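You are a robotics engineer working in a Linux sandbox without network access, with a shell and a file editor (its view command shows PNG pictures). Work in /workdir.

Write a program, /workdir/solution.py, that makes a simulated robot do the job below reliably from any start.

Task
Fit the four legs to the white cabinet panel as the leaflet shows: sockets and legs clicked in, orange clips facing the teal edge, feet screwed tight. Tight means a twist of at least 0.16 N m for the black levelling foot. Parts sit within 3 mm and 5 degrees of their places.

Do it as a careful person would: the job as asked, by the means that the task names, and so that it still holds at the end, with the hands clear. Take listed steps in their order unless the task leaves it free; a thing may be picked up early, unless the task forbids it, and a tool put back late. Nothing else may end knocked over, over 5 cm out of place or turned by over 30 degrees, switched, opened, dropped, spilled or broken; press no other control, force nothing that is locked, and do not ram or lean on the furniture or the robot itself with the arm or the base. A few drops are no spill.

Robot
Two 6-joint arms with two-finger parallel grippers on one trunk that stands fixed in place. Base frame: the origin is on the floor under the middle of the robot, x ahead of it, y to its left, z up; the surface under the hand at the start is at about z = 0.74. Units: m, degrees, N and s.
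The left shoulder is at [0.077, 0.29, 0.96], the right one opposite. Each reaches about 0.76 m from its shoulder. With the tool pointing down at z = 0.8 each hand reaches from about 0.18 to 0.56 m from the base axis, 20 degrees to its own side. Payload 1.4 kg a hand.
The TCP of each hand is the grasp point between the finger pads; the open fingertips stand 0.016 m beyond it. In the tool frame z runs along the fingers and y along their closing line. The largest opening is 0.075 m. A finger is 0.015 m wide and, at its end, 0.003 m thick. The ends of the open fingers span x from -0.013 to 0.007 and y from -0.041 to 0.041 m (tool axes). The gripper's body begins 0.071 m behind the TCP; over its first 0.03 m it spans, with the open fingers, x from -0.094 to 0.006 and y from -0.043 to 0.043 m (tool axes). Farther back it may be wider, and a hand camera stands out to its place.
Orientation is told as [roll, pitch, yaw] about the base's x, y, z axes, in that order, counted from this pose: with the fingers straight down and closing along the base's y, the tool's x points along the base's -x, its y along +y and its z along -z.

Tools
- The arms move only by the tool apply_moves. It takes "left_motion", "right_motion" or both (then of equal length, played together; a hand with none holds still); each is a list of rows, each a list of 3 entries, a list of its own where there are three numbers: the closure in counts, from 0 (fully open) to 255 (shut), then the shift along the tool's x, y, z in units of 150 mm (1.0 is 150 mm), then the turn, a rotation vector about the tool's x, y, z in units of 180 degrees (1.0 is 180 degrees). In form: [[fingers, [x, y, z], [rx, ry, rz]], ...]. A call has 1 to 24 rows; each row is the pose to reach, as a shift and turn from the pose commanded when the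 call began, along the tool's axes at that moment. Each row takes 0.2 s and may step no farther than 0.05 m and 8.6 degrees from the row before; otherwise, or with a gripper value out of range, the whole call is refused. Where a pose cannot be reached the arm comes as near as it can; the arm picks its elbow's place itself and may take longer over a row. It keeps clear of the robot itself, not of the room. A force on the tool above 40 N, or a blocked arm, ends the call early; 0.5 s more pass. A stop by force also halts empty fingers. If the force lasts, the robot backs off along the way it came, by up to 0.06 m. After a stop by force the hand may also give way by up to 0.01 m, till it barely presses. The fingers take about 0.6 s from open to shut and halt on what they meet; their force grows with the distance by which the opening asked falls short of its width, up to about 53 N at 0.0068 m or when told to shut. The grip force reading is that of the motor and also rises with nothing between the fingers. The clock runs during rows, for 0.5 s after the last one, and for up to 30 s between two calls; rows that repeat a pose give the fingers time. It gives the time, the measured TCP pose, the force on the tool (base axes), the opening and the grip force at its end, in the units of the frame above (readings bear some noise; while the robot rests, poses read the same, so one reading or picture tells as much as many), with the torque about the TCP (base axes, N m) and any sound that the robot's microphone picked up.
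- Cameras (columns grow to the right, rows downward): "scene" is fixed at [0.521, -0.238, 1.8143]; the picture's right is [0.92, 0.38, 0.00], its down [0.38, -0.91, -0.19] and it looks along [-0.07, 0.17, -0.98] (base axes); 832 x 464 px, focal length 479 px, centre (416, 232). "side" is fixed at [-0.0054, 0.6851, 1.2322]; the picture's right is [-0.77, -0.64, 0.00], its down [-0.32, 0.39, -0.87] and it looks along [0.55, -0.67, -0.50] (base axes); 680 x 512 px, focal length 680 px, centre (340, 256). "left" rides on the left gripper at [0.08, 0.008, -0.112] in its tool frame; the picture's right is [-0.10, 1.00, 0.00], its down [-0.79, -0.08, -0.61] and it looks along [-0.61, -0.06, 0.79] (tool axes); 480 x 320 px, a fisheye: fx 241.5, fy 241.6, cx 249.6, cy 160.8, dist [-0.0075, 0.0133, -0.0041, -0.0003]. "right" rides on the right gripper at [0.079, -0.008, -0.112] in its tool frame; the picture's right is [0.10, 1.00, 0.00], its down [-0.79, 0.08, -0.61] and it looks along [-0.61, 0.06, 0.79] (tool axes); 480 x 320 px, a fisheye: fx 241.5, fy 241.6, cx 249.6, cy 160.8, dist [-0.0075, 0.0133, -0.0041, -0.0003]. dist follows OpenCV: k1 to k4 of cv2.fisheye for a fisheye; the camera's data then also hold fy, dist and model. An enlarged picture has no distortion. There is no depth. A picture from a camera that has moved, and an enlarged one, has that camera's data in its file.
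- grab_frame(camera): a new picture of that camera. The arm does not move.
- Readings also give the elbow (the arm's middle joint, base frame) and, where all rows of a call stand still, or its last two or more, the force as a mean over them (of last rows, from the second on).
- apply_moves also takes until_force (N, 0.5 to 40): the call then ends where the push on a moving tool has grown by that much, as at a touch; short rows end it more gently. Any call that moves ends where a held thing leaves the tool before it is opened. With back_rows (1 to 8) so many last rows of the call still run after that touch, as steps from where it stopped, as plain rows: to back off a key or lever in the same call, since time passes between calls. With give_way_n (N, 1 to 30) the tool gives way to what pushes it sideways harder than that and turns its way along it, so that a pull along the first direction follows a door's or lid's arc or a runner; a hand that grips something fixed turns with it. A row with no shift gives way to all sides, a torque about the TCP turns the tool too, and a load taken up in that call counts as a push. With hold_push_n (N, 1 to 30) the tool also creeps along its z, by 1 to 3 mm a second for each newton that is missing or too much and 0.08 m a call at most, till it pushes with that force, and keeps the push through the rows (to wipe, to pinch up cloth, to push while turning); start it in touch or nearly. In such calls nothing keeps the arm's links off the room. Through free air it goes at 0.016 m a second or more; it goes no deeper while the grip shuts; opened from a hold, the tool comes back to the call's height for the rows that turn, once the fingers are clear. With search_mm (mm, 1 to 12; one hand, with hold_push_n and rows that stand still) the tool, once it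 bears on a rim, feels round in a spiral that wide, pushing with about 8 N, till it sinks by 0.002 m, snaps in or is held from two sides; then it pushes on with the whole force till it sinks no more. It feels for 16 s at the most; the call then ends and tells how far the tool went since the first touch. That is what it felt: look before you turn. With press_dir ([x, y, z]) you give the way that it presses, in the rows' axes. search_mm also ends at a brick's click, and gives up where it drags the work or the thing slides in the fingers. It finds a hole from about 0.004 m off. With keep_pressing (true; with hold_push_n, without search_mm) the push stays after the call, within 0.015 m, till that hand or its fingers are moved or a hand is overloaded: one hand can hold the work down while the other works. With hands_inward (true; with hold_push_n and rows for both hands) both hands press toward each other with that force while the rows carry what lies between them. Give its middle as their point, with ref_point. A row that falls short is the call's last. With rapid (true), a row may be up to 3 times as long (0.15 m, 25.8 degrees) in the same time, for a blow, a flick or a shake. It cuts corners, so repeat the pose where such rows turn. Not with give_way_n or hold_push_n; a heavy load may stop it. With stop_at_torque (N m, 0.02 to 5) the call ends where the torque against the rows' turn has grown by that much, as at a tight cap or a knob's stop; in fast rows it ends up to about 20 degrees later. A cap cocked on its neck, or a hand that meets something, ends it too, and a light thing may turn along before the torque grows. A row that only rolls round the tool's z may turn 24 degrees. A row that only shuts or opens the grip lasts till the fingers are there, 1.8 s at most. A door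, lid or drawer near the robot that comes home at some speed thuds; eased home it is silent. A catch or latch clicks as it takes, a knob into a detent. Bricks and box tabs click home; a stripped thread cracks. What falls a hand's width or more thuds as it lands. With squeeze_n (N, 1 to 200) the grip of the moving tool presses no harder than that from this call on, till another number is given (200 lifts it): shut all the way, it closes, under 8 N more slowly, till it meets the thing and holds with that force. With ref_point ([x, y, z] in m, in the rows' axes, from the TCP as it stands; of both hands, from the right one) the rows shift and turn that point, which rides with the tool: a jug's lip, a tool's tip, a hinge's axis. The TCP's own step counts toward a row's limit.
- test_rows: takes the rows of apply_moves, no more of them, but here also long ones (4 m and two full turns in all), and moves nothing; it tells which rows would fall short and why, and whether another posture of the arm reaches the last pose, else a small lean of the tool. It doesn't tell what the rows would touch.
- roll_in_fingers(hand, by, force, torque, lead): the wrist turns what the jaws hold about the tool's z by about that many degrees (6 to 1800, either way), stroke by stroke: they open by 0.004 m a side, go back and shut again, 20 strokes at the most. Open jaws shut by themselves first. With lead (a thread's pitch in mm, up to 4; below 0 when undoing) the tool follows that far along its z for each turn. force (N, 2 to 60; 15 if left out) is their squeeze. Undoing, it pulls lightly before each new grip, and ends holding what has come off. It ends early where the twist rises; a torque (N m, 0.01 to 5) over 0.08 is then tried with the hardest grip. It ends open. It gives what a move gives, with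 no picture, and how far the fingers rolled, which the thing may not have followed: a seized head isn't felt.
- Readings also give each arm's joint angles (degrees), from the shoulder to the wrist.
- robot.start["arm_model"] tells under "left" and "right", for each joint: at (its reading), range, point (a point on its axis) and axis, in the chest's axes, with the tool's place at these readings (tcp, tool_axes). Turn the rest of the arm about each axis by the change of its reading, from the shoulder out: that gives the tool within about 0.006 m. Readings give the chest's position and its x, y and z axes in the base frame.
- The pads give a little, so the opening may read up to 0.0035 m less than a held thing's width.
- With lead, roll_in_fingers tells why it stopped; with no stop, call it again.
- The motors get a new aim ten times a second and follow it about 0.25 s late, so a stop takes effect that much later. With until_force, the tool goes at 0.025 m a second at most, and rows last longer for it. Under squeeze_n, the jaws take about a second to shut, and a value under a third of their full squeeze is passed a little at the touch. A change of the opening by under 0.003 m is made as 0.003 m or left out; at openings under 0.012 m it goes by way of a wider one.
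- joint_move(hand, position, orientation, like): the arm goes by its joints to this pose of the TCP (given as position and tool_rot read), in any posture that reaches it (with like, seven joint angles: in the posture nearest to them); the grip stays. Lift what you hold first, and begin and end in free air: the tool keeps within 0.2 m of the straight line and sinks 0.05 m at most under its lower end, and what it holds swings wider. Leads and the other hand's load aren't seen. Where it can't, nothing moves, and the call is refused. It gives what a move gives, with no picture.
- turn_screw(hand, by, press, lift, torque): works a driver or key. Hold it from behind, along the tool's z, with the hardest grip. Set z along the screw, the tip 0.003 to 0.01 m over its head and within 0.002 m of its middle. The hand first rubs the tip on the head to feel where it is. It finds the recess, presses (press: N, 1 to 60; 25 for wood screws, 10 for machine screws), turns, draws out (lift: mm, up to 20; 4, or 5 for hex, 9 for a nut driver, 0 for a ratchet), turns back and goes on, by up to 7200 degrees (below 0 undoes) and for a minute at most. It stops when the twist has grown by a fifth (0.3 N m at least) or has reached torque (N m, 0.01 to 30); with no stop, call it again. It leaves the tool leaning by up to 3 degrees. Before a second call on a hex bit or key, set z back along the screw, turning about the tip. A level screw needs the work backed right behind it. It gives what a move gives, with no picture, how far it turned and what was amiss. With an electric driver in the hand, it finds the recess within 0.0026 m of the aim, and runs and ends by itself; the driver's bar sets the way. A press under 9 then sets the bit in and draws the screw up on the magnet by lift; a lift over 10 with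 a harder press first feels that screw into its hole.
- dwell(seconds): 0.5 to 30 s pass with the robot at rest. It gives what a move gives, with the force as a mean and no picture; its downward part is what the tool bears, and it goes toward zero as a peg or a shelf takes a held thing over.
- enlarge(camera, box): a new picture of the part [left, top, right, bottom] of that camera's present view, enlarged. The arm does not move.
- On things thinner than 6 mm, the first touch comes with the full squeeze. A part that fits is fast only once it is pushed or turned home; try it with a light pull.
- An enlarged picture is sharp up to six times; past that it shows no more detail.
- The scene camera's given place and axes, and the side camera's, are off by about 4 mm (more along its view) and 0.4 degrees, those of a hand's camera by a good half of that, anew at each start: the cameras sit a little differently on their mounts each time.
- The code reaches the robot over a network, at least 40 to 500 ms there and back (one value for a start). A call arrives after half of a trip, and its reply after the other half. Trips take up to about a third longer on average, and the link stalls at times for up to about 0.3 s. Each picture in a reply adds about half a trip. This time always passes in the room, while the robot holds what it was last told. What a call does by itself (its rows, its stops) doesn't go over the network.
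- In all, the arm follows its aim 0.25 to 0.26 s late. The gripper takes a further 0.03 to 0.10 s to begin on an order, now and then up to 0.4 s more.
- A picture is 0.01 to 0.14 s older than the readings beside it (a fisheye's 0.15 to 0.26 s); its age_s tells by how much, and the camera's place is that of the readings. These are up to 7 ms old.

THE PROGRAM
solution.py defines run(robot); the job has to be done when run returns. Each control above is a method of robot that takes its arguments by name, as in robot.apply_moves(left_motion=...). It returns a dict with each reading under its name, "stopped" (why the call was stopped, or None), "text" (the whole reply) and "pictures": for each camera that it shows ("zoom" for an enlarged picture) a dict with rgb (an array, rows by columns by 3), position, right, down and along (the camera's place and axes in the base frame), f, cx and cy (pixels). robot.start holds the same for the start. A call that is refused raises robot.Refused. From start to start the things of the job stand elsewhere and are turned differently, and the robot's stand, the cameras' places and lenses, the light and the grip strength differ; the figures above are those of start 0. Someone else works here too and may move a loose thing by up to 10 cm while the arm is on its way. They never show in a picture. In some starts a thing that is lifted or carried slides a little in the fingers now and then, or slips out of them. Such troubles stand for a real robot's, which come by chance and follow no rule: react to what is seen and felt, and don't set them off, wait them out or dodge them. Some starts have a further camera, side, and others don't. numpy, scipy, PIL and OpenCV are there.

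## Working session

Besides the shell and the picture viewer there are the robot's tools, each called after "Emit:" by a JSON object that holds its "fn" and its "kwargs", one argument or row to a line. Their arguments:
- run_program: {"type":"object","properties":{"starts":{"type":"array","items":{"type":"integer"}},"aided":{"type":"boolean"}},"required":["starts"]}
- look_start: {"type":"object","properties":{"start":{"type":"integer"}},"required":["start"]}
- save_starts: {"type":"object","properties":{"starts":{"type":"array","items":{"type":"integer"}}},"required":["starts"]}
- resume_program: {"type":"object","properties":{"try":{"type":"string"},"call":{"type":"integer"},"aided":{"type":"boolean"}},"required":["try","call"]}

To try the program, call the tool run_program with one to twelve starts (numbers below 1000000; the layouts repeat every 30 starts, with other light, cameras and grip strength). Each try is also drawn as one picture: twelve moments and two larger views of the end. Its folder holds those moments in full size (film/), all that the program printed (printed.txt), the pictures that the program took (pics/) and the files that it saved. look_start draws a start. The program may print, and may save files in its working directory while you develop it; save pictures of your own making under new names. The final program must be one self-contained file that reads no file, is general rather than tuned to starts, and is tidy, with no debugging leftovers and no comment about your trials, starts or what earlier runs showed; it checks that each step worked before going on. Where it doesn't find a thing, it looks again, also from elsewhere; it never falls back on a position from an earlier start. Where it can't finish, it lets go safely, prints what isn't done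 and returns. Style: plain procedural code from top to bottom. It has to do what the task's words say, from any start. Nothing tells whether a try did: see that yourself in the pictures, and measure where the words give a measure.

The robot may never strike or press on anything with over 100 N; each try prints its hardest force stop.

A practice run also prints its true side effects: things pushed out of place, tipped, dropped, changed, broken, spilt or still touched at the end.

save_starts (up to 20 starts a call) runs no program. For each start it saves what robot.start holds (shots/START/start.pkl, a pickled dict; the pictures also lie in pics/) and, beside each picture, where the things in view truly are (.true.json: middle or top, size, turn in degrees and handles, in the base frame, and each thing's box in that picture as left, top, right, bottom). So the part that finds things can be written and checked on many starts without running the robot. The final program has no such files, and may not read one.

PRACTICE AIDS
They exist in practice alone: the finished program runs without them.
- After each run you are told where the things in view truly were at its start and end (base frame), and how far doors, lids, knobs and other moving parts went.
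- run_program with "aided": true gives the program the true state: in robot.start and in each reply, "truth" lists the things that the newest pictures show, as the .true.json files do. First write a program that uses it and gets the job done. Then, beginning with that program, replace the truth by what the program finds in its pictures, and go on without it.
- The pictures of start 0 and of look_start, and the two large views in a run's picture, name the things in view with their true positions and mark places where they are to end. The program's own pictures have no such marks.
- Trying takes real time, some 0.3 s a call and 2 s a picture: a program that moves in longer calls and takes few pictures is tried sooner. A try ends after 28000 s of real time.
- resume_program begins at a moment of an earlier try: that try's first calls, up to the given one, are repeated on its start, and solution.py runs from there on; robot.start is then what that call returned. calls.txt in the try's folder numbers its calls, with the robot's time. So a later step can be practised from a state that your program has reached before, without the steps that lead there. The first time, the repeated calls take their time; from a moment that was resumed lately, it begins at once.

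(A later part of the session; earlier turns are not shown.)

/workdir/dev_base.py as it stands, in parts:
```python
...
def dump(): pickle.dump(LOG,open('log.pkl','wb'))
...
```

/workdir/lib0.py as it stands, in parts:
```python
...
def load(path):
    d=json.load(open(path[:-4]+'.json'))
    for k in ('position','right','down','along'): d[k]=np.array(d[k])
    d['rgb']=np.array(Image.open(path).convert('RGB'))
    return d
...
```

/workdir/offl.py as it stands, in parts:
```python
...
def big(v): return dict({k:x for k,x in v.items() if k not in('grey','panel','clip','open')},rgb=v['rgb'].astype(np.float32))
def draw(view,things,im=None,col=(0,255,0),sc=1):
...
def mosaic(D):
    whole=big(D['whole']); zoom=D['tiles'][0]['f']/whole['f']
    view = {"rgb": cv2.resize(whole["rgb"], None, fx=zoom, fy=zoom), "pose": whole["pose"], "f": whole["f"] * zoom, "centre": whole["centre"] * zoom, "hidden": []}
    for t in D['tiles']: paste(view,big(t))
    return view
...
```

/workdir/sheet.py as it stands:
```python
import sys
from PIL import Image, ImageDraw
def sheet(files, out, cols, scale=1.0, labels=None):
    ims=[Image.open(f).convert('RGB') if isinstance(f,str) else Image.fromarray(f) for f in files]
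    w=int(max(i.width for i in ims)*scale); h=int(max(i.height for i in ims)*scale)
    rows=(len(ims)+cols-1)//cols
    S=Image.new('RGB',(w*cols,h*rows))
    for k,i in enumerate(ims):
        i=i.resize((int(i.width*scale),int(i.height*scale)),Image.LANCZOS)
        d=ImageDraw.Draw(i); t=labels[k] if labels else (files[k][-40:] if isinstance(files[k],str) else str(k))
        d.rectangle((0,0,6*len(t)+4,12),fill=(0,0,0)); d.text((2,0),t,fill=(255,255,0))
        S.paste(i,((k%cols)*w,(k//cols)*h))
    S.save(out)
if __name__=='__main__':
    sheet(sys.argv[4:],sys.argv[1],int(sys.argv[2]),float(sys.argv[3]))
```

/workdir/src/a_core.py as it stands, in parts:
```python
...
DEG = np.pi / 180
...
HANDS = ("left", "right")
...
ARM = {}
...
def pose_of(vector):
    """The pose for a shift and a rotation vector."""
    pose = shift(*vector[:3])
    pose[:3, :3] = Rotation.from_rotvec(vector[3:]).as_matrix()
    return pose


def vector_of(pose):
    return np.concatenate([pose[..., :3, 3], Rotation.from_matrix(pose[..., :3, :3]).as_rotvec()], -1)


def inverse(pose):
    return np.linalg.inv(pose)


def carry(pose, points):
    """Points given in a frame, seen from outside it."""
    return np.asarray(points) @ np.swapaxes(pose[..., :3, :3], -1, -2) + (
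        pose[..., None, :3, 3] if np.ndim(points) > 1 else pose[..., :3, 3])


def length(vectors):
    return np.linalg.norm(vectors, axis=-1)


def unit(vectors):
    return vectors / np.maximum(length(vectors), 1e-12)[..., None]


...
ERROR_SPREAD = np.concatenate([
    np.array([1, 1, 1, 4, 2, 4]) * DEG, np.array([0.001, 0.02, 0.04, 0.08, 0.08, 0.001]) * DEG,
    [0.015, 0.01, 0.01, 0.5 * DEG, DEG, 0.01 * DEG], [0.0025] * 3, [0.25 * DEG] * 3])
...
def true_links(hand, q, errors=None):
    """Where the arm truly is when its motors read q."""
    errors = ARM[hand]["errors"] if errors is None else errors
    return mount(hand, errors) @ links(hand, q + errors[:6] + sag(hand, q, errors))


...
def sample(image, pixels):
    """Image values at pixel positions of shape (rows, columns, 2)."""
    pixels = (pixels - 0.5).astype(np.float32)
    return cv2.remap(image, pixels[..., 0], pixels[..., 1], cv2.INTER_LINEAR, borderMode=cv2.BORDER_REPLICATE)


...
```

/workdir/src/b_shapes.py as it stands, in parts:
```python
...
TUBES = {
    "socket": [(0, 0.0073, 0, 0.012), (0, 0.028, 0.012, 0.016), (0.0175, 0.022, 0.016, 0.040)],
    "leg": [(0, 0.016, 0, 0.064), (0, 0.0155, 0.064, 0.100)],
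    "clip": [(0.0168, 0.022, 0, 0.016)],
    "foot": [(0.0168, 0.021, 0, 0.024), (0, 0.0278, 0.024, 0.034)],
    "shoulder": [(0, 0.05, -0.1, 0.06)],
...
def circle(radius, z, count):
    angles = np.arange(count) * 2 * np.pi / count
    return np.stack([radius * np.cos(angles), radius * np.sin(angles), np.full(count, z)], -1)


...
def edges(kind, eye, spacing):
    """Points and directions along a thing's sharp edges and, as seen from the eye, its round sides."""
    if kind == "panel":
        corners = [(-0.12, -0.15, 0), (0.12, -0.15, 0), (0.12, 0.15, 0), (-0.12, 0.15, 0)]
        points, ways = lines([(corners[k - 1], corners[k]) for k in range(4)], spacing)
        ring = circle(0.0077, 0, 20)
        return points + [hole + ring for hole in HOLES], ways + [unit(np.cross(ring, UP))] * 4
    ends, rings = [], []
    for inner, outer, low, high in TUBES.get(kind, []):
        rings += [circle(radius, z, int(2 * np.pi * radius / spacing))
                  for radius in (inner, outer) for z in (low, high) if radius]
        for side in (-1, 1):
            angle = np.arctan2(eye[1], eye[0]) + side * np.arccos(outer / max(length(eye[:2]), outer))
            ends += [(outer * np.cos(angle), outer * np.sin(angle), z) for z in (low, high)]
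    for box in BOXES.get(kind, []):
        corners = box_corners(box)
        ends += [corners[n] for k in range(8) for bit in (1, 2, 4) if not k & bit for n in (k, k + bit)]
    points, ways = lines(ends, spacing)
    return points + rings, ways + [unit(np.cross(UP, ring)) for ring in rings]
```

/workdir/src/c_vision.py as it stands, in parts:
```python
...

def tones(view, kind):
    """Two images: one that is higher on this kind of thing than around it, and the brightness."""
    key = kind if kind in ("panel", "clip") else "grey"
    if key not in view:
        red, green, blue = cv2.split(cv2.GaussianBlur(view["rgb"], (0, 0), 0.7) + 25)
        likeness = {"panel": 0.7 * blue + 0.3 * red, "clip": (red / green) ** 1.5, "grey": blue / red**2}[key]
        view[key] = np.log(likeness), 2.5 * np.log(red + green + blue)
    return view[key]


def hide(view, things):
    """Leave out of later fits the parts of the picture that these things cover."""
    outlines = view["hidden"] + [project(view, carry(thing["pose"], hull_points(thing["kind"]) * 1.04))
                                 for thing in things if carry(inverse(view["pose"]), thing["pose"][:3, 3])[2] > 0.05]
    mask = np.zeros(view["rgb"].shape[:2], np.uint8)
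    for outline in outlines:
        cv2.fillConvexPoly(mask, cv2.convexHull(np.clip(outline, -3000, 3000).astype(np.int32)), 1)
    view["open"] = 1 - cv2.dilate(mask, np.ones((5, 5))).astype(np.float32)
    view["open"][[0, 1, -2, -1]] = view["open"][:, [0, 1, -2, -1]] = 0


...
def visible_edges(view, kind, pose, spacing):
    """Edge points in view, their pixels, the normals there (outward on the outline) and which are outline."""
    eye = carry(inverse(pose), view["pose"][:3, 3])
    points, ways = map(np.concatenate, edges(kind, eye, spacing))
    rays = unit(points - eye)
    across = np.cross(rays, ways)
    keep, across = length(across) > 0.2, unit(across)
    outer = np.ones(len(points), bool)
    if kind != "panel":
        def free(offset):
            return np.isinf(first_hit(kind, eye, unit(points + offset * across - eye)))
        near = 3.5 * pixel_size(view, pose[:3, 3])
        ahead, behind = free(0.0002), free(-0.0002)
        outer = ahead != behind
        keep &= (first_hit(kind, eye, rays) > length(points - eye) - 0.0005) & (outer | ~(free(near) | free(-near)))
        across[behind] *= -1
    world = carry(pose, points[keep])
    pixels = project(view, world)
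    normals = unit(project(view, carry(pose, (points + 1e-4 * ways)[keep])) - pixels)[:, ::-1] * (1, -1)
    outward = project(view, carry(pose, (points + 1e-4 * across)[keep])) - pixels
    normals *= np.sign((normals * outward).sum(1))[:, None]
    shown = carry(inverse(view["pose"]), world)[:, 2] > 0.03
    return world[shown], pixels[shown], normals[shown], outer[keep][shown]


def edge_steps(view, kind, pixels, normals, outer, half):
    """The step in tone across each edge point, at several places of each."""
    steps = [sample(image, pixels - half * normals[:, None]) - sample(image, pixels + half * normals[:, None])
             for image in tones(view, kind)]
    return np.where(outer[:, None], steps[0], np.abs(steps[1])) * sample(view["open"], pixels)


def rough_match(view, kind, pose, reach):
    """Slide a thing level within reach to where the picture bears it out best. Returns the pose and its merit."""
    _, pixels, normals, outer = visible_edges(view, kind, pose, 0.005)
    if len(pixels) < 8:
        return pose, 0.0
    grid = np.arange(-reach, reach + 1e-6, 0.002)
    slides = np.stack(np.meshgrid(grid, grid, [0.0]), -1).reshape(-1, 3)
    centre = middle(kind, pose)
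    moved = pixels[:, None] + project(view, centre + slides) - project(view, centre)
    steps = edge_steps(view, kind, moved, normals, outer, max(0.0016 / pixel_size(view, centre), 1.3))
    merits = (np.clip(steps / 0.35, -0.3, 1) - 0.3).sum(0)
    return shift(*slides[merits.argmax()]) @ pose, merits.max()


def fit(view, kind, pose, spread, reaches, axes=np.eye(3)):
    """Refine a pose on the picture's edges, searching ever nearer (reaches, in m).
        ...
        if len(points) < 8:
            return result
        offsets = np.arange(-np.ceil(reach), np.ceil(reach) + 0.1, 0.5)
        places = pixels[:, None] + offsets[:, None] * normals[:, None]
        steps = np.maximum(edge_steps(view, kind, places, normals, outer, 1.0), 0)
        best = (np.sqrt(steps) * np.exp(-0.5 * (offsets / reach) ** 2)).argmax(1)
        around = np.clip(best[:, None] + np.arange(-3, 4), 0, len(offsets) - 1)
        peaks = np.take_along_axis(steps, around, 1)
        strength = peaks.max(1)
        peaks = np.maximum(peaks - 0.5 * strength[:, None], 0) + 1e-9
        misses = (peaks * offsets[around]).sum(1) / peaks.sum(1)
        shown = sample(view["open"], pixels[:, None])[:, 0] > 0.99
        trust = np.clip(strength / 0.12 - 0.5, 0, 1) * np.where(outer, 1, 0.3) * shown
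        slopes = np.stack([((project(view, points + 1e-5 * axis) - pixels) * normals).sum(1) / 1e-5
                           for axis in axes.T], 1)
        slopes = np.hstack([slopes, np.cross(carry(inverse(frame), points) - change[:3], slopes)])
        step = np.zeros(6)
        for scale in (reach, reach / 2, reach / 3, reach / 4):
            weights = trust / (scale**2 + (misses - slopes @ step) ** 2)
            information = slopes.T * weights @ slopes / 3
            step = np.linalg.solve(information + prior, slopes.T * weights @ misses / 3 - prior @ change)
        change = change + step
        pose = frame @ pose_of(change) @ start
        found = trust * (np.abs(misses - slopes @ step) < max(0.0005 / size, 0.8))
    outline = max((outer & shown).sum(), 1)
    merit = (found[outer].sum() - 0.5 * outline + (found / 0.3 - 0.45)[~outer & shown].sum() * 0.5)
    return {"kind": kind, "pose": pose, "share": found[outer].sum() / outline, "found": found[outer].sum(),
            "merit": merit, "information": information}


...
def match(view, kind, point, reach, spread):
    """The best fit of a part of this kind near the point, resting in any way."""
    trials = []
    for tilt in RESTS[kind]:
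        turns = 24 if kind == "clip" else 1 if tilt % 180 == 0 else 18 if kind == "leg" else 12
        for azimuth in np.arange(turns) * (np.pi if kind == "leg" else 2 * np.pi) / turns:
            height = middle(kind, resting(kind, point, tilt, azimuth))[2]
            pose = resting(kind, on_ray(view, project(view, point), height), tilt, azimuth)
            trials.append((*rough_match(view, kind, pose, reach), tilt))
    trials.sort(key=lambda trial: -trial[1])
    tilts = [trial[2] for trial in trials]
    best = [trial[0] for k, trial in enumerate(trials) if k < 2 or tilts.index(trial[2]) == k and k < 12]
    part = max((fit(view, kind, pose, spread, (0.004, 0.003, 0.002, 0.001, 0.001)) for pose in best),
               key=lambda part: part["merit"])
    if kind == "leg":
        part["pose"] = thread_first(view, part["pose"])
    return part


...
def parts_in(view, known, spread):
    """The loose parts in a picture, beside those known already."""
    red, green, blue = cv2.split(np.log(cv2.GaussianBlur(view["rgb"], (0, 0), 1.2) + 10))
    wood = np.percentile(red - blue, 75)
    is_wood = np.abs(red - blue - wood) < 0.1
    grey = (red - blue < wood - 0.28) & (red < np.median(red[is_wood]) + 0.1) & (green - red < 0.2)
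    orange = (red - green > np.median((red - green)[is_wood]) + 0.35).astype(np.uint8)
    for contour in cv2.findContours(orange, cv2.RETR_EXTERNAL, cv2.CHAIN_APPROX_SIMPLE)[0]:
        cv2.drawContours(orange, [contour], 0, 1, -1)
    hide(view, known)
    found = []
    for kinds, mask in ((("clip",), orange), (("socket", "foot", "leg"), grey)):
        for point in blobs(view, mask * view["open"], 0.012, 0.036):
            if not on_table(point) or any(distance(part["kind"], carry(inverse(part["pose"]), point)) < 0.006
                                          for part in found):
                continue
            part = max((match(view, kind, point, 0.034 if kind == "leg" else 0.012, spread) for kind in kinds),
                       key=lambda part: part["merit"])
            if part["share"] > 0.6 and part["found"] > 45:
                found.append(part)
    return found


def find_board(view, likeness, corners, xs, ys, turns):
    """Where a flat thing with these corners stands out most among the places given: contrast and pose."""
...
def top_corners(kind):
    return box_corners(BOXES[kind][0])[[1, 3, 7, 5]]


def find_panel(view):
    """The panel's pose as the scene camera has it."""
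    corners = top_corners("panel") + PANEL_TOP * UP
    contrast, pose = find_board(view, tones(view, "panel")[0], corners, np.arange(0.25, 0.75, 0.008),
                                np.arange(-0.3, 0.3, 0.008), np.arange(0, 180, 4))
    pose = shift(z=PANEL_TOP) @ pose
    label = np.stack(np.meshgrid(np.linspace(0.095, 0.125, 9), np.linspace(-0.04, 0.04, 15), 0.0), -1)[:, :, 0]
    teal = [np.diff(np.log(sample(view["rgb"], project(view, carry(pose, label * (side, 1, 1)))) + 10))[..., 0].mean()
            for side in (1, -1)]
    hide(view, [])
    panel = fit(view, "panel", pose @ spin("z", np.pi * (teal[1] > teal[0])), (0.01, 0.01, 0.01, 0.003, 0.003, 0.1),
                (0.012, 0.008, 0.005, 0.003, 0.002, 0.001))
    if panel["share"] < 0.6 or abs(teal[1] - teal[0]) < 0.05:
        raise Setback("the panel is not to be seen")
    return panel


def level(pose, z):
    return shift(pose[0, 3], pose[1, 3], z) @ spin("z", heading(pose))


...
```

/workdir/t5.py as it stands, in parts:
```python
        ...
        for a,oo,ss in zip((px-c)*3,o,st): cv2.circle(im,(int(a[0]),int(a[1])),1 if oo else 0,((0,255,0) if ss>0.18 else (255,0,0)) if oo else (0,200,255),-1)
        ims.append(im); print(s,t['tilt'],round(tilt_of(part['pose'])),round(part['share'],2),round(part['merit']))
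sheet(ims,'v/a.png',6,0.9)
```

View /workdir/v/a.png

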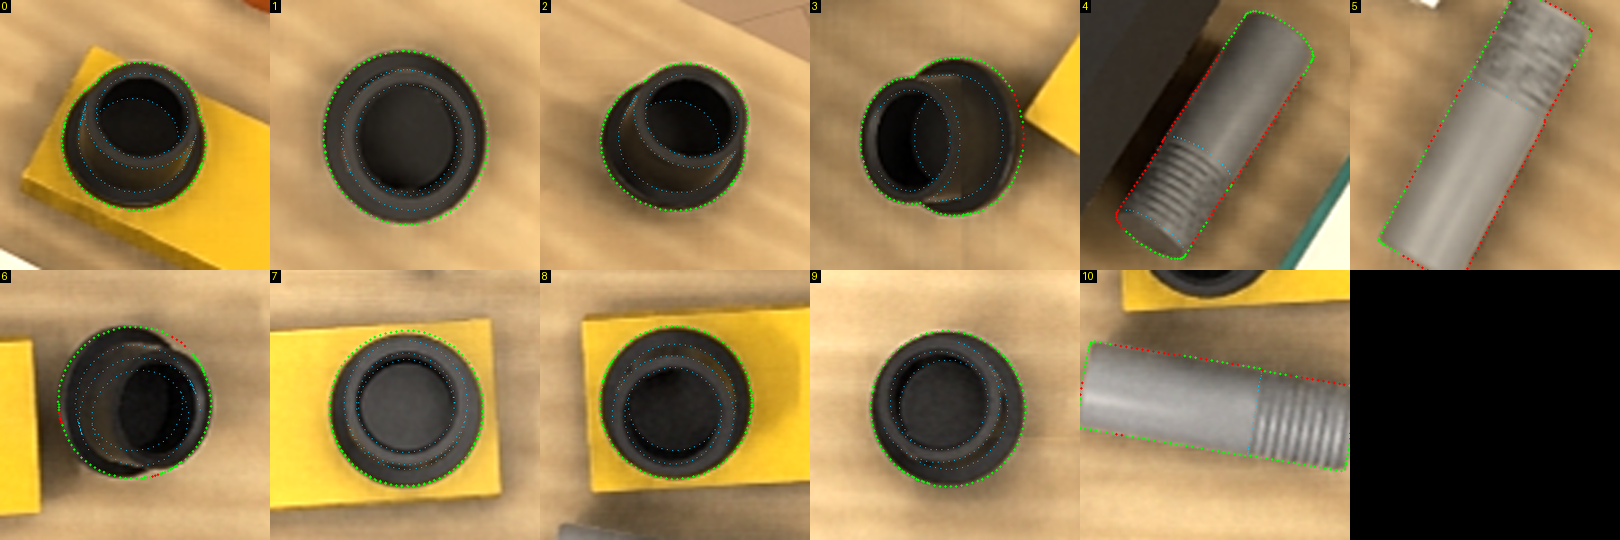

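```bash
cd /workdir; python - <<'E'
s=open('src/c_vision.py').read()
a=s.index('def tones'); b=s.index('def hide')
s=s[:a]+'''def tones(view, kind):
    """Three images: one that is higher on this kind of thing than around it, the brightness, and their scale."""
    key = kind if kind in ("panel", "clip") else "grey"
    if key not in view:
        rgb = cv2.GaussianBlur(view["rgb"], (0, 0), 0.6)
        mix = {"panel": (0.3, 0, 0.7), "clip": (1.6, -2.4, 0), "grey": (-2.5, 0, 1.6)}[key]
        view[key] = rgb @ np.float32(mix), rgb.sum(2), cv2.blur(rgb.mean(2), (7, 7)) + 25
    return view[key]


'''+s[b:]
a=s.index('def edge_steps'); b=s.index('def rough_match')
s=s[:a]+'''def edge_steps(view, kind, pixels, normals, outer, half):
    """The step in tone across each edge point, at several places of each."""
    steps = [sample(image, pixels - half * normals[:, None]) - sample(image, pixels + half * normals[:, None])
             for image in tones(view, kind)[:2]]
    return np.where(outer[:, None], steps[0], np.abs(steps[1])) * sample(view["open"], pixels)


'''+s[b:]
s=s.replace('''    merits = (np.clip(steps / 0.35, -0.3, 1) - 0.3).sum(0)''','''    merits = (np.clip(steps / sample(tones(view, kind)[2], moved) / 0.35, -0.3, 1) - 0.3).sum(0)''')
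s=s.replace('''        strength = peaks.max(1)
        peaks = np.maximum(peaks - 0.5 * strength[:, None], 0) + 1e-9
''','''        strength = peaks.max(1) / sample(tones(view, kind)[2], pixels[:, None])[:, 0]
        peaks = np.maximum(peaks - 0.5 * peaks.max(1, keepdims=True), 0) + 1e-9
''')
s=s.replace("free(0.0002), free(-0.0002)","free(0.0001), free(-0.0002)")
s=s.replace('''contrast, pose = find_board(view, tones(view, "panel")[0], corners''','''contrast, pose = find_board(view, np.log(tones(view, "panel")[0] + 25), corners''')
s=s.replace('''"merit": merit, "information": information}''','''"merit": merit, "information": information, 'bias':np.median((misses - slopes @ step)[outer&shown])}''')
open('src/c_vision.py','w').write(s)
s=open('src/b_shapes.py').read()
s=s.replace('''        rings += [circle(radius, z, int(2 * np.pi * radius / spacing))
                  for radius in (inner, outer) for z in (low, high) if radius]
''','''        rings += [circle(radius, z, int(2 * np.pi * radius / spacing))
                  for radius in (inner, outer) for z in (low, high)
                  if radius and not any(other[1] > outer and z in other[2:] for other in TUBES[kind])]
''')
open('src/b_shapes.py','w').write(s)
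E
sed -i "s/round(part\['share'\],2),round(part\['merit'\]))/round(part['share'],2),round(part['merit']),round(part['bias'],2))/; s/ss>0.18/ss>20/" t5.py; python t5.py; python t4.py
```

```text
37 0 2 1.0 64 -0.27
37 0 0 1.0 73 -0.24
37 0 1 1.0 67 -0.31
37 29 30 0.84 35 -0.36
37 90 89 0.65 20 -0.2
37 90 90 0.77 41 -0.07
34 29 28 0.84 40 -0.41
34 0 1 1.0 61 -0.26
34 0 1 1.0 64 -0.31
34 0 1 1.0 63 -0.31
34 90 88 0.94 69 -0.18
018_start37/ [ 0.1415  0.3759 -0.4281] 0.804 z0 0.0116 0.0106 14 4.8
    leg grey cabinet leg [0.195, -0.357, 0.756] [ 0.0019 -0.0001 -0.0003] 88 90 0.6 86
    leg grey cabinet leg [0.178, 0.095, 0.756] [-0.0011  0.0009 -0.0008] 89 90 0.65 103
    scale -0.0006 0.0007 resid 0.001 z 0.0017
019_start34/ [ 0.2268  0.4169 -0.3751] 0.792 z0 -0.0003 -0.0019 14 4.9
    socket black levelling foot [0.293, -0.137, 0.757] [-0.0071  0.0005  0.0033] 178 0 1.0 107
    scale 0.0005 0.0003 resid 0.0011 z 0.0033
019_start35/ [ 0.3227  0.3217 -0.4723] 0.794 z0 0.0029 0.0017 14 3.9
    scale -0.0024 0.0017 resid 0.0011 z 0.0015
019_start43/ [ 0.2728  0.2656 -0.5304] 0.796 z0 0.0014 0.0007 14 4.1
    socket black levelling foot [0.319, -0.31, 0.757] [-0.0083 -0.0039  0.0041] 177 0 1.0 119
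    scale 0.0011 0.0018 resid 0.0008 z 0.0041
019_start44/ [ 0.2949  0.413  -0.379 ] 0.792 z0 -0.0014 -0.0056 14 4.0
    leg grey cabinet leg [0.59, -0.298, 0.756] [ 0.0075 -0.0049 -0.0001] 90 90 0.72 104
    scale -0.0016 0.0004 resid 0.0008 z 0.0012
019_start49/ [ 0.1847  0.3692 -0.4308] 0.8 z0 0.0087 0.0078 14 3.9
    leg grey cabinet leg [0.559, 0.215, 0.756] [ 0.005   0.0012 -0.0005] 94 90 0.74 110
    leg grey cabinet leg [0.565, -0.116, 0.756] [ 0.005   0.0005 -0.0011] 89 90 0.6 94
    scale 0.0012 0.0 resid 0.001 z 0.0012
019_start50/ [ 0.2307  0.4107 -0.3833] 0.794 z0 -0.0026 -0.0054 14 3.9
    socket black levelling foot [0.29, 0.356, 0.757] [-0.0036 -0.008   0.003 ] 179 0 1.0 127
    leg grey cabinet leg [0.491, -0.289, 0.79] [-0.001  -0.008  -0.0001] 1 0 0.64 97
    leg grey cabinet leg [0.295, -0.206, 0.756] [-0.0013 -0.0094 -0.0008] 91 90 0.7 106
    scale 0.0011 0.0009 resid 0.0008 z 0.003
019_start53/ [ 0.2856  0.4661 -0.3279] 0.794 z0 0.0 -0.0016 14 3.8
    scale 0.0021 -0.0005 resid 0.001 z 0.0011
019_start59/ [ 0.2345  0.4176 -0.3764] 0.794 z0 0.0019 0.0007 13 4.6
    leg grey cabinet leg [0.591, 0.244, 0.756] [-0.0016  0.001  -0.0003] 91 90 0.72 105
    leg grey cabinet leg [0.277, -0.252, 0.756] [ 0.0028 -0.0001 -0.0012] 90 90 0.63 98
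    scale -0.0014 -0.001 resid 0.0012 z 0.0014
```

```bash
cd /workdir; python - <<'E'
s=open('src/c_vision.py').read()
s=s.replace("max(0.0005 / size, 0.8))","max(0.0007 / size, 1.1))")
a=s.index('    trials.sort(key'); b=s.index('    if kind == "leg":\n        part["pose"]')
s=s[:a]+'''    trials.sort(key=lambda trial: -trial[1])
    tilts, parts = [trial[2] for trial in trials], []
    for rank, (pose, _, tilt) in enumerate(trials):
        if rank < 2 or tilts.index(tilt) == rank and rank < 16:
            parts.append(fit(view, kind, pose, spread, (0.004, 0.003, 0.002, 0.001, 0.001)))
            parts[-1]["merit"] -= 18 * (tilt == 180)
    part = max(parts, key=lambda part: part["merit"])
'''+s[b:]
s=s.replace('part["share"] > 0.6 and','part["share"] > 0.55 and')
open('src/c_vision.py','w').write(s)
E
cat > t6.py <<'E'
from offl import *
MARKS=np.concatenate([top_corners('panel'),HOLES])
def solve(hand,sights,panel):
    q=np.array([s[0] for s in sights]); on=np.array([s[1] for s in sights]); seen=np.array([s[2] for s in sights])
    def misses(x):
        errors=x*ERROR_SPREAD
        cameras=true_links(hand,q,errors)[:,6]@ARM[hand]['camera']@pose_of(errors[18:])@on
        rays=unit(carry(inverse(cameras)@panel,MARKS))
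        return np.append((rays-seen)/0.002,x)
    r=least_squares(misses,ARM[hand]['errors']/ERROR_SPREAD,loss='soft_l1',f_scale=2); ARM[hand]['errors']=r.x*ERROR_SPREAD
    return np.sqrt((r.fun[:-24].reshape(len(q),-1)**2).mean(1))*0.002*1000
out={}
for f in sorted(glob.glob('runs/01[89]*/data.pkl')):
    D=pickle.load(open(f,'rb')); v=big(D['whole']); ARM.update(D['ARM'])
    p=find_panel(v); m=mosaic(D); hide(m,[]); p=fit(m,'panel',p['pose'],(0.005,0.005,0.01,0.003,0.003,0.05),(0.003,0.002,0.001,0.001)); panel=level(p['pose'],PANEL_TOP)
    T=[t for t in D['truth'] if 'panel' in t['name']][0]; off=carry(panel,(0.003,0,0))-T['centre']; off[2]=0
    for hand in HANDS:
        sights=[]; log=[]; t0=time.time()
        for h,q,view in D['views']:
            if h!=hand: continue
            view=big(view); e=ARM[hand]['errors']; view['pose']=true_links(hand,q)[6]@ARM[hand]['camera']@pose_of(e[18:])@view['on_camera']; hide(view,[])
            wide=len(sights)<3
            r=fit(view,'panel',panel,(0.02,0.02,0.02,0.08,0.08,0.08),(0.03,0.03,0.02,0.015,0.01,0.006,0.004,0.002,0.001,0.001))
            d=vector_of(inverse(panel)@r['pose']); log.append(f"{r['share']:.2f}/{length(d[:3])*1000:.1f}/{length(d[3:])/DEG:.1f}")
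            if r['share']>0.7:
                sights.append((q,view['on_camera'],unit(carry(inverse(view['pose'])@r['pose'],MARKS)))); res=solve(hand,sights,panel)
        print(f[10:16],hand[0],' '.join(log),'rms mrad',res.max().round(1),round(time.time()-t0,1))
    out[f]=(pickle.loads(pickle.dumps(ARM)),panel,off)
pickle.dump(out,open('v/cal.pkl','wb'))
E
python t6.py; python t4.py | grep -v scale
```

```text
tart37 l 1.00/10.3/0.9 1.00/9.0/0.9 1.00/2.2/0.1 1.00/0.7/0.2 1.00/0.7/0.1 1.00/3.0/0.3 1.00/0.5/0.1 1.00/0.2/0.1 rms mrad 0.9 0.9
tart37 r 1.00/4.0/5.9 1.00/3.8/0.3 1.00/2.2/0.4 1.00/1.9/0.2 1.00/2.6/0.1 1.00/1.8/0.5 1.00/1.8/0.3 1.00/0.8/0.1 rms mrad 1.2 0.9
tart34 l 1.00/16.8/3.4 1.00/5.1/0.2 1.00/1.9/0.3 1.00/4.7/0.4 1.00/3.0/0.2 1.00/1.4/0.2 1.00/0.8/0.4 1.00/1.8/0.3 rms mrad 1.7 1.0
tart34 r 1.00/17.1/3.2 1.00/6.7/0.8 1.00/0.5/0.2 1.00/2.2/0.3 1.00/1.5/0.2 1.00/0.7/0.1 1.00/0.9/0.1 1.00/1.3/0.2 rms mrad 1.0 0.9
tart35 l 1.00/16.9/4.1 1.00/5.8/0.6 0.99/1.9/0.1 1.00/0.3/0.2 1.00/1.1/0.2 1.00/1.1/0.1 1.00/2.2/0.1 1.00/1.4/0.2 rms mrad 1.7 0.9
tart35 r 1.00/6.0/2.8 1.00/2.1/0.2 1.00/1.9/0.2 1.00/2.1/0.2 1.00/0.7/0.1 1.00/0.7/0.2 1.00/1.4/0.1 1.00/1.0/0.1 rms mrad 0.8 0.9
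tart43 l 0.99/22.7/2.9 1.00/4.8/0.7 1.00/1.1/0.2 1.00/2.1/0.2 1.00/0.8/0.2 1.00/2.3/0.3 1.00/1.0/0.2 1.00/1.3/0.1 rms mrad 1.2 0.9
tart43 r 1.00/28.0/3.4 1.00/7.4/0.7 1.00/5.1/0.4 1.00/4.5/0.3 1.00/2.9/0.1 0.97/2.7/0.2 0.99/2.3/0.2 1.00/0.8/0.1 rms mrad 2.0 1.0
tart44 l 1.00/30.9/5.1 1.00/4.4/0.8 1.00/1.4/0.2 0.97/1.9/0.3 0.99/0.9/0.2 1.00/1.6/0.2 1.00/0.5/0.2 1.00/1.2/0.2 rms mrad 1.2 0.9
tart44 r 1.00/15.7/2.2 1.00/5.4/0.4 0.99/4.4/0.2 1.00/0.7/0.1 1.00/0.8/0.3 1.00/2.0/0.1 1.00/1.7/0.1 0.99/1.5/0.3 rms mrad 1.3 0.9
tart49 l 1.00/18.6/2.6 1.00/3.2/0.2 1.00/2.4/0.2 1.00/0.4/0.1 1.00/1.0/0.1 1.00/1.0/0.3 1.00/1.2/0.1 1.00/0.7/0.1 rms mrad 1.0 0.9
tart49 r 1.00/12.6/1.5 1.00/3.8/0.4 1.00/1.7/0.1 1.00/2.6/0.2 1.00/0.8/0.3 1.00/2.5/0.2 1.00/3.2/0.2 1.00/2.2/0.3 rms mrad 1.6 1.0
tart50 l 1.00/23.0/3.5 1.00/11.1/2.2 1.00/1.5/0.1 1.00/1.5/0.3 1.00/2.1/0.3 1.00/2.8/0.3 1.00/2.3/0.3 1.00/1.6/0.4 rms mrad 1.3 0.9
tart50 r 1.00/12.0/4.5 1.00/9.5/0.5 1.00/2.7/0.2 1.00/2.7/0.3 1.00/1.5/0.4 1.00/2.6/0.6 1.00/1.3/0.2 1.00/3.0/0.0 rms mrad 1.8 1.0
tart53 l 0.17/38.0/8.1 0.25/38.0/8.0 0.38/32.3/2.2 0.33/15.9/7.4 0.37/44.5/7.3 0.44/41.5/8.2 0.22/24.9/11.9 0.21/57.7/11.5 rms mrad 1.8 0.2
tart53 r 1.00/13.2/3.0 1.00/3.3/0.6 1.00/3.0/0.1 1.00/9.7/0.8 1.00/3.6/0.8 1.00/3.6/0.4 1.00/2.4/0.4 1.00/3.6/0.4 rms mrad 3.5 1.0
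tart59 l 1.00/14.2/3.1 1.00/9.7/0.8 1.00/1.5/0.2 1.00/1.3/0.2 1.00/2.2/0.2 1.00/1.3/0.2 1.00/3.8/0.4 1.00/1.1/0.3 rms mrad 1.1 0.9
tart59 r 1.00/4.6/1.0 1.00/6.6/0.5 1.00/2.3/0.1 1.00/0.4/0.1 1.00/1.7/0.3 1.00/1.8/0.2 1.00/3.2/0.5 1.00/1.0/0.1 rms mrad 1.6 0.9
018_start37/ [ 0.1415  0.3759 -0.4281] 0.804 z0 0.0116 0.0106 14 4.1
    leg grey cabinet leg [0.195, -0.357, 0.756] [ 0.0018 -0.0001 -0.0004] 88 90 0.71 102
    leg grey cabinet leg [0.178, 0.095, 0.756] [-0.0011  0.0009 -0.0008] 89 90 0.7 110
019_start34/ [ 0.2268  0.4169 -0.3751] 0.792 z0 -0.0003 -0.0019 14 5.0
019_start35/ [ 0.3227  0.3217 -0.4723] 0.794 z0 0.0029 0.0017 14 3.7
019_start43/ [ 0.2728  0.2656 -0.5304] 0.796 z0 0.0014 0.0007 14 3.8
019_start44/ [ 0.2949  0.413  -0.379 ] 0.792 z0 -0.0014 -0.0056 14 3.6
019_start49/ [ 0.1847  0.3692 -0.4308] 0.8 z0 0.0087 0.0078 14 3.8
    leg grey cabinet leg [0.565, -0.116, 0.756] [ 0.005   0.0005 -0.0011] 89 90 0.7 110
019_start50/ [ 0.2307  0.4107 -0.3833] 0.794 z0 -0.0026 -0.0054 14 3.8
    leg grey cabinet leg [0.491, -0.289, 0.79] [-0.001  -0.008  -0.0001] 1 0 0.73 111
019_start53/ [ 0.2856  0.4661 -0.3279] 0.794 z0 0.0 -0.0016 14 3.6
019_start59/ [ 0.2345  0.4176 -0.3764] 0.794 z0 0.0019 0.0007 13 4.6
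    leg grey cabinet leg [0.277, -0.252, 0.756] [ 0.0028 -0.0001 -0.0012] 90 90 0.68 106
```

```bash
cd /workdir; cat > t7.py <<'E'
from offl import *
f='runs/019_start53/data.pkl'; D=pickle.load(open(f,'rb')); A,panel,off=pickle.load(open('v/cal.pkl','rb'))[f]; ARM.update(A)
ims=[]
for hand,q,view in D['views'][:4]+D['views'][8:]:
    view=big(view); e=ARM[hand]['errors']; view['pose']=true_links(hand,q)[6]@ARM[hand]['camera']@pose_of(e[18:])@view['on_camera']
    ims.append(draw(view,[{'kind':'panel','pose':panel}],col=(255,0,0)))
sheet(ims,'v/a.png',6,0.62)
for f,(A,_,_) in pickle.load(open('v/cal.pkl','rb')).items():
    for h in HANDS: print(f[10:16],h[0],np.round(A[h]['errors']/ERROR_SPREAD,1).tolist())
E
python t7.py
```

```text
tart37 l [0.2, 0.6, -0.8, 0.3, -0.1, -0.1, 0.0, -0.0, -0.2, 0.1, 0.1, -0.0, 0.2, -0.0, -0.2, 0.2, -0.8, 0.0, 1.5, -0.1, 0.5, -0.2, 0.7, 0.2]
tart37 r [0.4, -0.3, 0.3, -0.3, 0.1, -1.2, -0.0, 0.5, 0.4, 1.4, 0.3, 0.0, -0.1, 0.3, -0.2, -0.5, -1.0, 0.0, -0.6, 0.5, -1.2, 0.4, -0.2, -0.1]
tart34 l [-0.4, -0.1, -0.8, -0.4, 0.0, -0.3, -0.0, 1.0, -0.9, -0.8, 0.3, -0.0, -0.9, 0.3, -0.8, -0.3, -1.3, -0.0, 0.2, 1.2, 0.5, 1.2, -0.2, -0.2]
tart34 r [-0.2, 0.4, -0.5, -0.3, -0.9, -0.4, 0.0, 0.4, -0.5, -1.4, 0.6, -0.0, -0.8, 0.1, -0.2, -0.6, -1.2, -0.0, 0.6, -0.3, 0.3, 0.5, 0.0, -0.2]
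tart35 l [-0.4, -0.4, -0.9, -0.5, -0.4, 0.1, -0.0, 1.3, -0.1, 0.3, 0.1, -0.0, -1.3, 0.4, -0.4, -0.2, -0.6, -0.0, 0.4, 0.3, -0.1, 1.3, 0.6, 0.4]
tart35 r [0.0, 0.2, -0.3, -0.2, 0.5, 0.6, 0.0, 0.6, -0.5, -0.8, 0.4, 0.0, -0.8, 0.5, 0.2, -0.5, -0.6, 0.0, 0.8, -0.5, 0.7, 0.5, 0.3, 0.0]
tart43 l [0.3, 0.5, -0.2, -0.5, 0.5, 0.4, 0.0, -0.6, -0.3, -1.8, 0.2, 0.0, -1.1, -0.4, 0.5, 0.5, -0.5, 0.0, -0.7, -1.0, 1.4, 0.4, 0.0, 0.2]
tart43 r [0.9, -0.4, 0.0, 0.7, 1.4, 0.1, -0.0, -0.2, -0.4, -0.7, 1.1, -0.0, 0.3, 0.0, -0.3, 0.1, -0.1, 0.0, -0.2, 0.9, -3.8, -0.6, 0.1, 0.1]
tart44 l [-0.3, 0.2, -0.1, -0.6, -0.5, -1.3, -0.0, -0.5, 0.0, -0.2, 0.1, 0.0, 0.1, 0.0, 0.2, 0.1, -0.6, -0.0, -0.0, 0.2, -1.7, -1.0, -0.1, -0.2]
tart44 r [0.0, 0.2, -0.6, 0.4, 0.0, 0.4, 0.0, 1.0, 0.4, 1.1, -0.4, 0.0, 1.0, -0.3, -0.2, -0.4, -0.9, 0.0, 0.5, 0.2, -1.9, 0.5, 0.4, 0.2]
tart49 l [-0.0, 0.0, -0.5, -0.4, 0.4, -0.4, 0.0, -0.1, -0.1, 0.1, -0.2, -0.0, -0.1, 0.4, -0.2, 0.9, -0.8, -0.0, -0.7, 0.3, 0.7, 0.5, -0.2, 0.0]
tart49 r [0.2, 0.5, -0.5, 0.2, 0.2, 0.3, -0.0, -0.7, 0.4, 0.6, -0.2, 0.0, 0.7, -0.2, 0.1, -0.3, -0.4, 0.0, -0.2, 0.0, -1.4, -0.2, -0.5, -0.3]
tart50 l [1.3, 0.1, -0.5, 0.6, 1.8, 0.1, 0.0, 0.3, 0.1, -0.3, 0.5, -0.0, 0.6, -0.7, -0.3, 1.0, -0.2, 0.0, 0.0, 0.6, -0.5, -0.5, 0.4, 0.3]
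tart50 r [-0.1, 0.2, 0.8, -0.5, -0.4, -0.8, 0.0, 0.9, -0.7, -2.8, 0.8, -0.0, -0.2, -0.7, 0.1, -0.6, -1.3, -0.0, -0.4, -0.3, -1.7, 1.0, 0.2, 0.2]
tart53 l [0.0, 0.0, 0.0, 0.0, 0.0, 0.0, 0.0, 0.0, 0.0, 0.0, 0.0, 0.0, 0.0, 0.0, 0.0, 0.0, 0.0, 0.0, 0.0, 0.0, 0.0, 0.0, 0.0, 0.0]
tart53 r [0.8, -0.1, -1.8, 1.3, 0.6, 0.0, -0.0, 4.8, 0.7, 2.1, 0.1, -0.0, 1.6, -0.1, -1.5, -0.2, -1.8, 0.0, 1.0, 0.8, -1.9, 0.6, 0.8, 0.4]
tart59 l [-0.5, 0.3, 0.4, -0.8, -0.2, -0.2, -0.0, 0.3, -0.1, -0.0, -0.0, -0.0, -0.5, 0.3, 0.2, 0.5, -0.8, -0.0, -0.8, 1.0, 0.9, -1.4, -0.4, -0.1]
tart59 r [0.3, 1.1, -0.2, 0.2, 0.1, -0.0, 0.0, -0.1, 0.0, 0.4, -0.0, 0.0, 0.4, -0.1, 0.0, -0.3, -1.1, 0.0, -0.9, 0.5, -0.0, -0.1, -0.2, 0.0]
```

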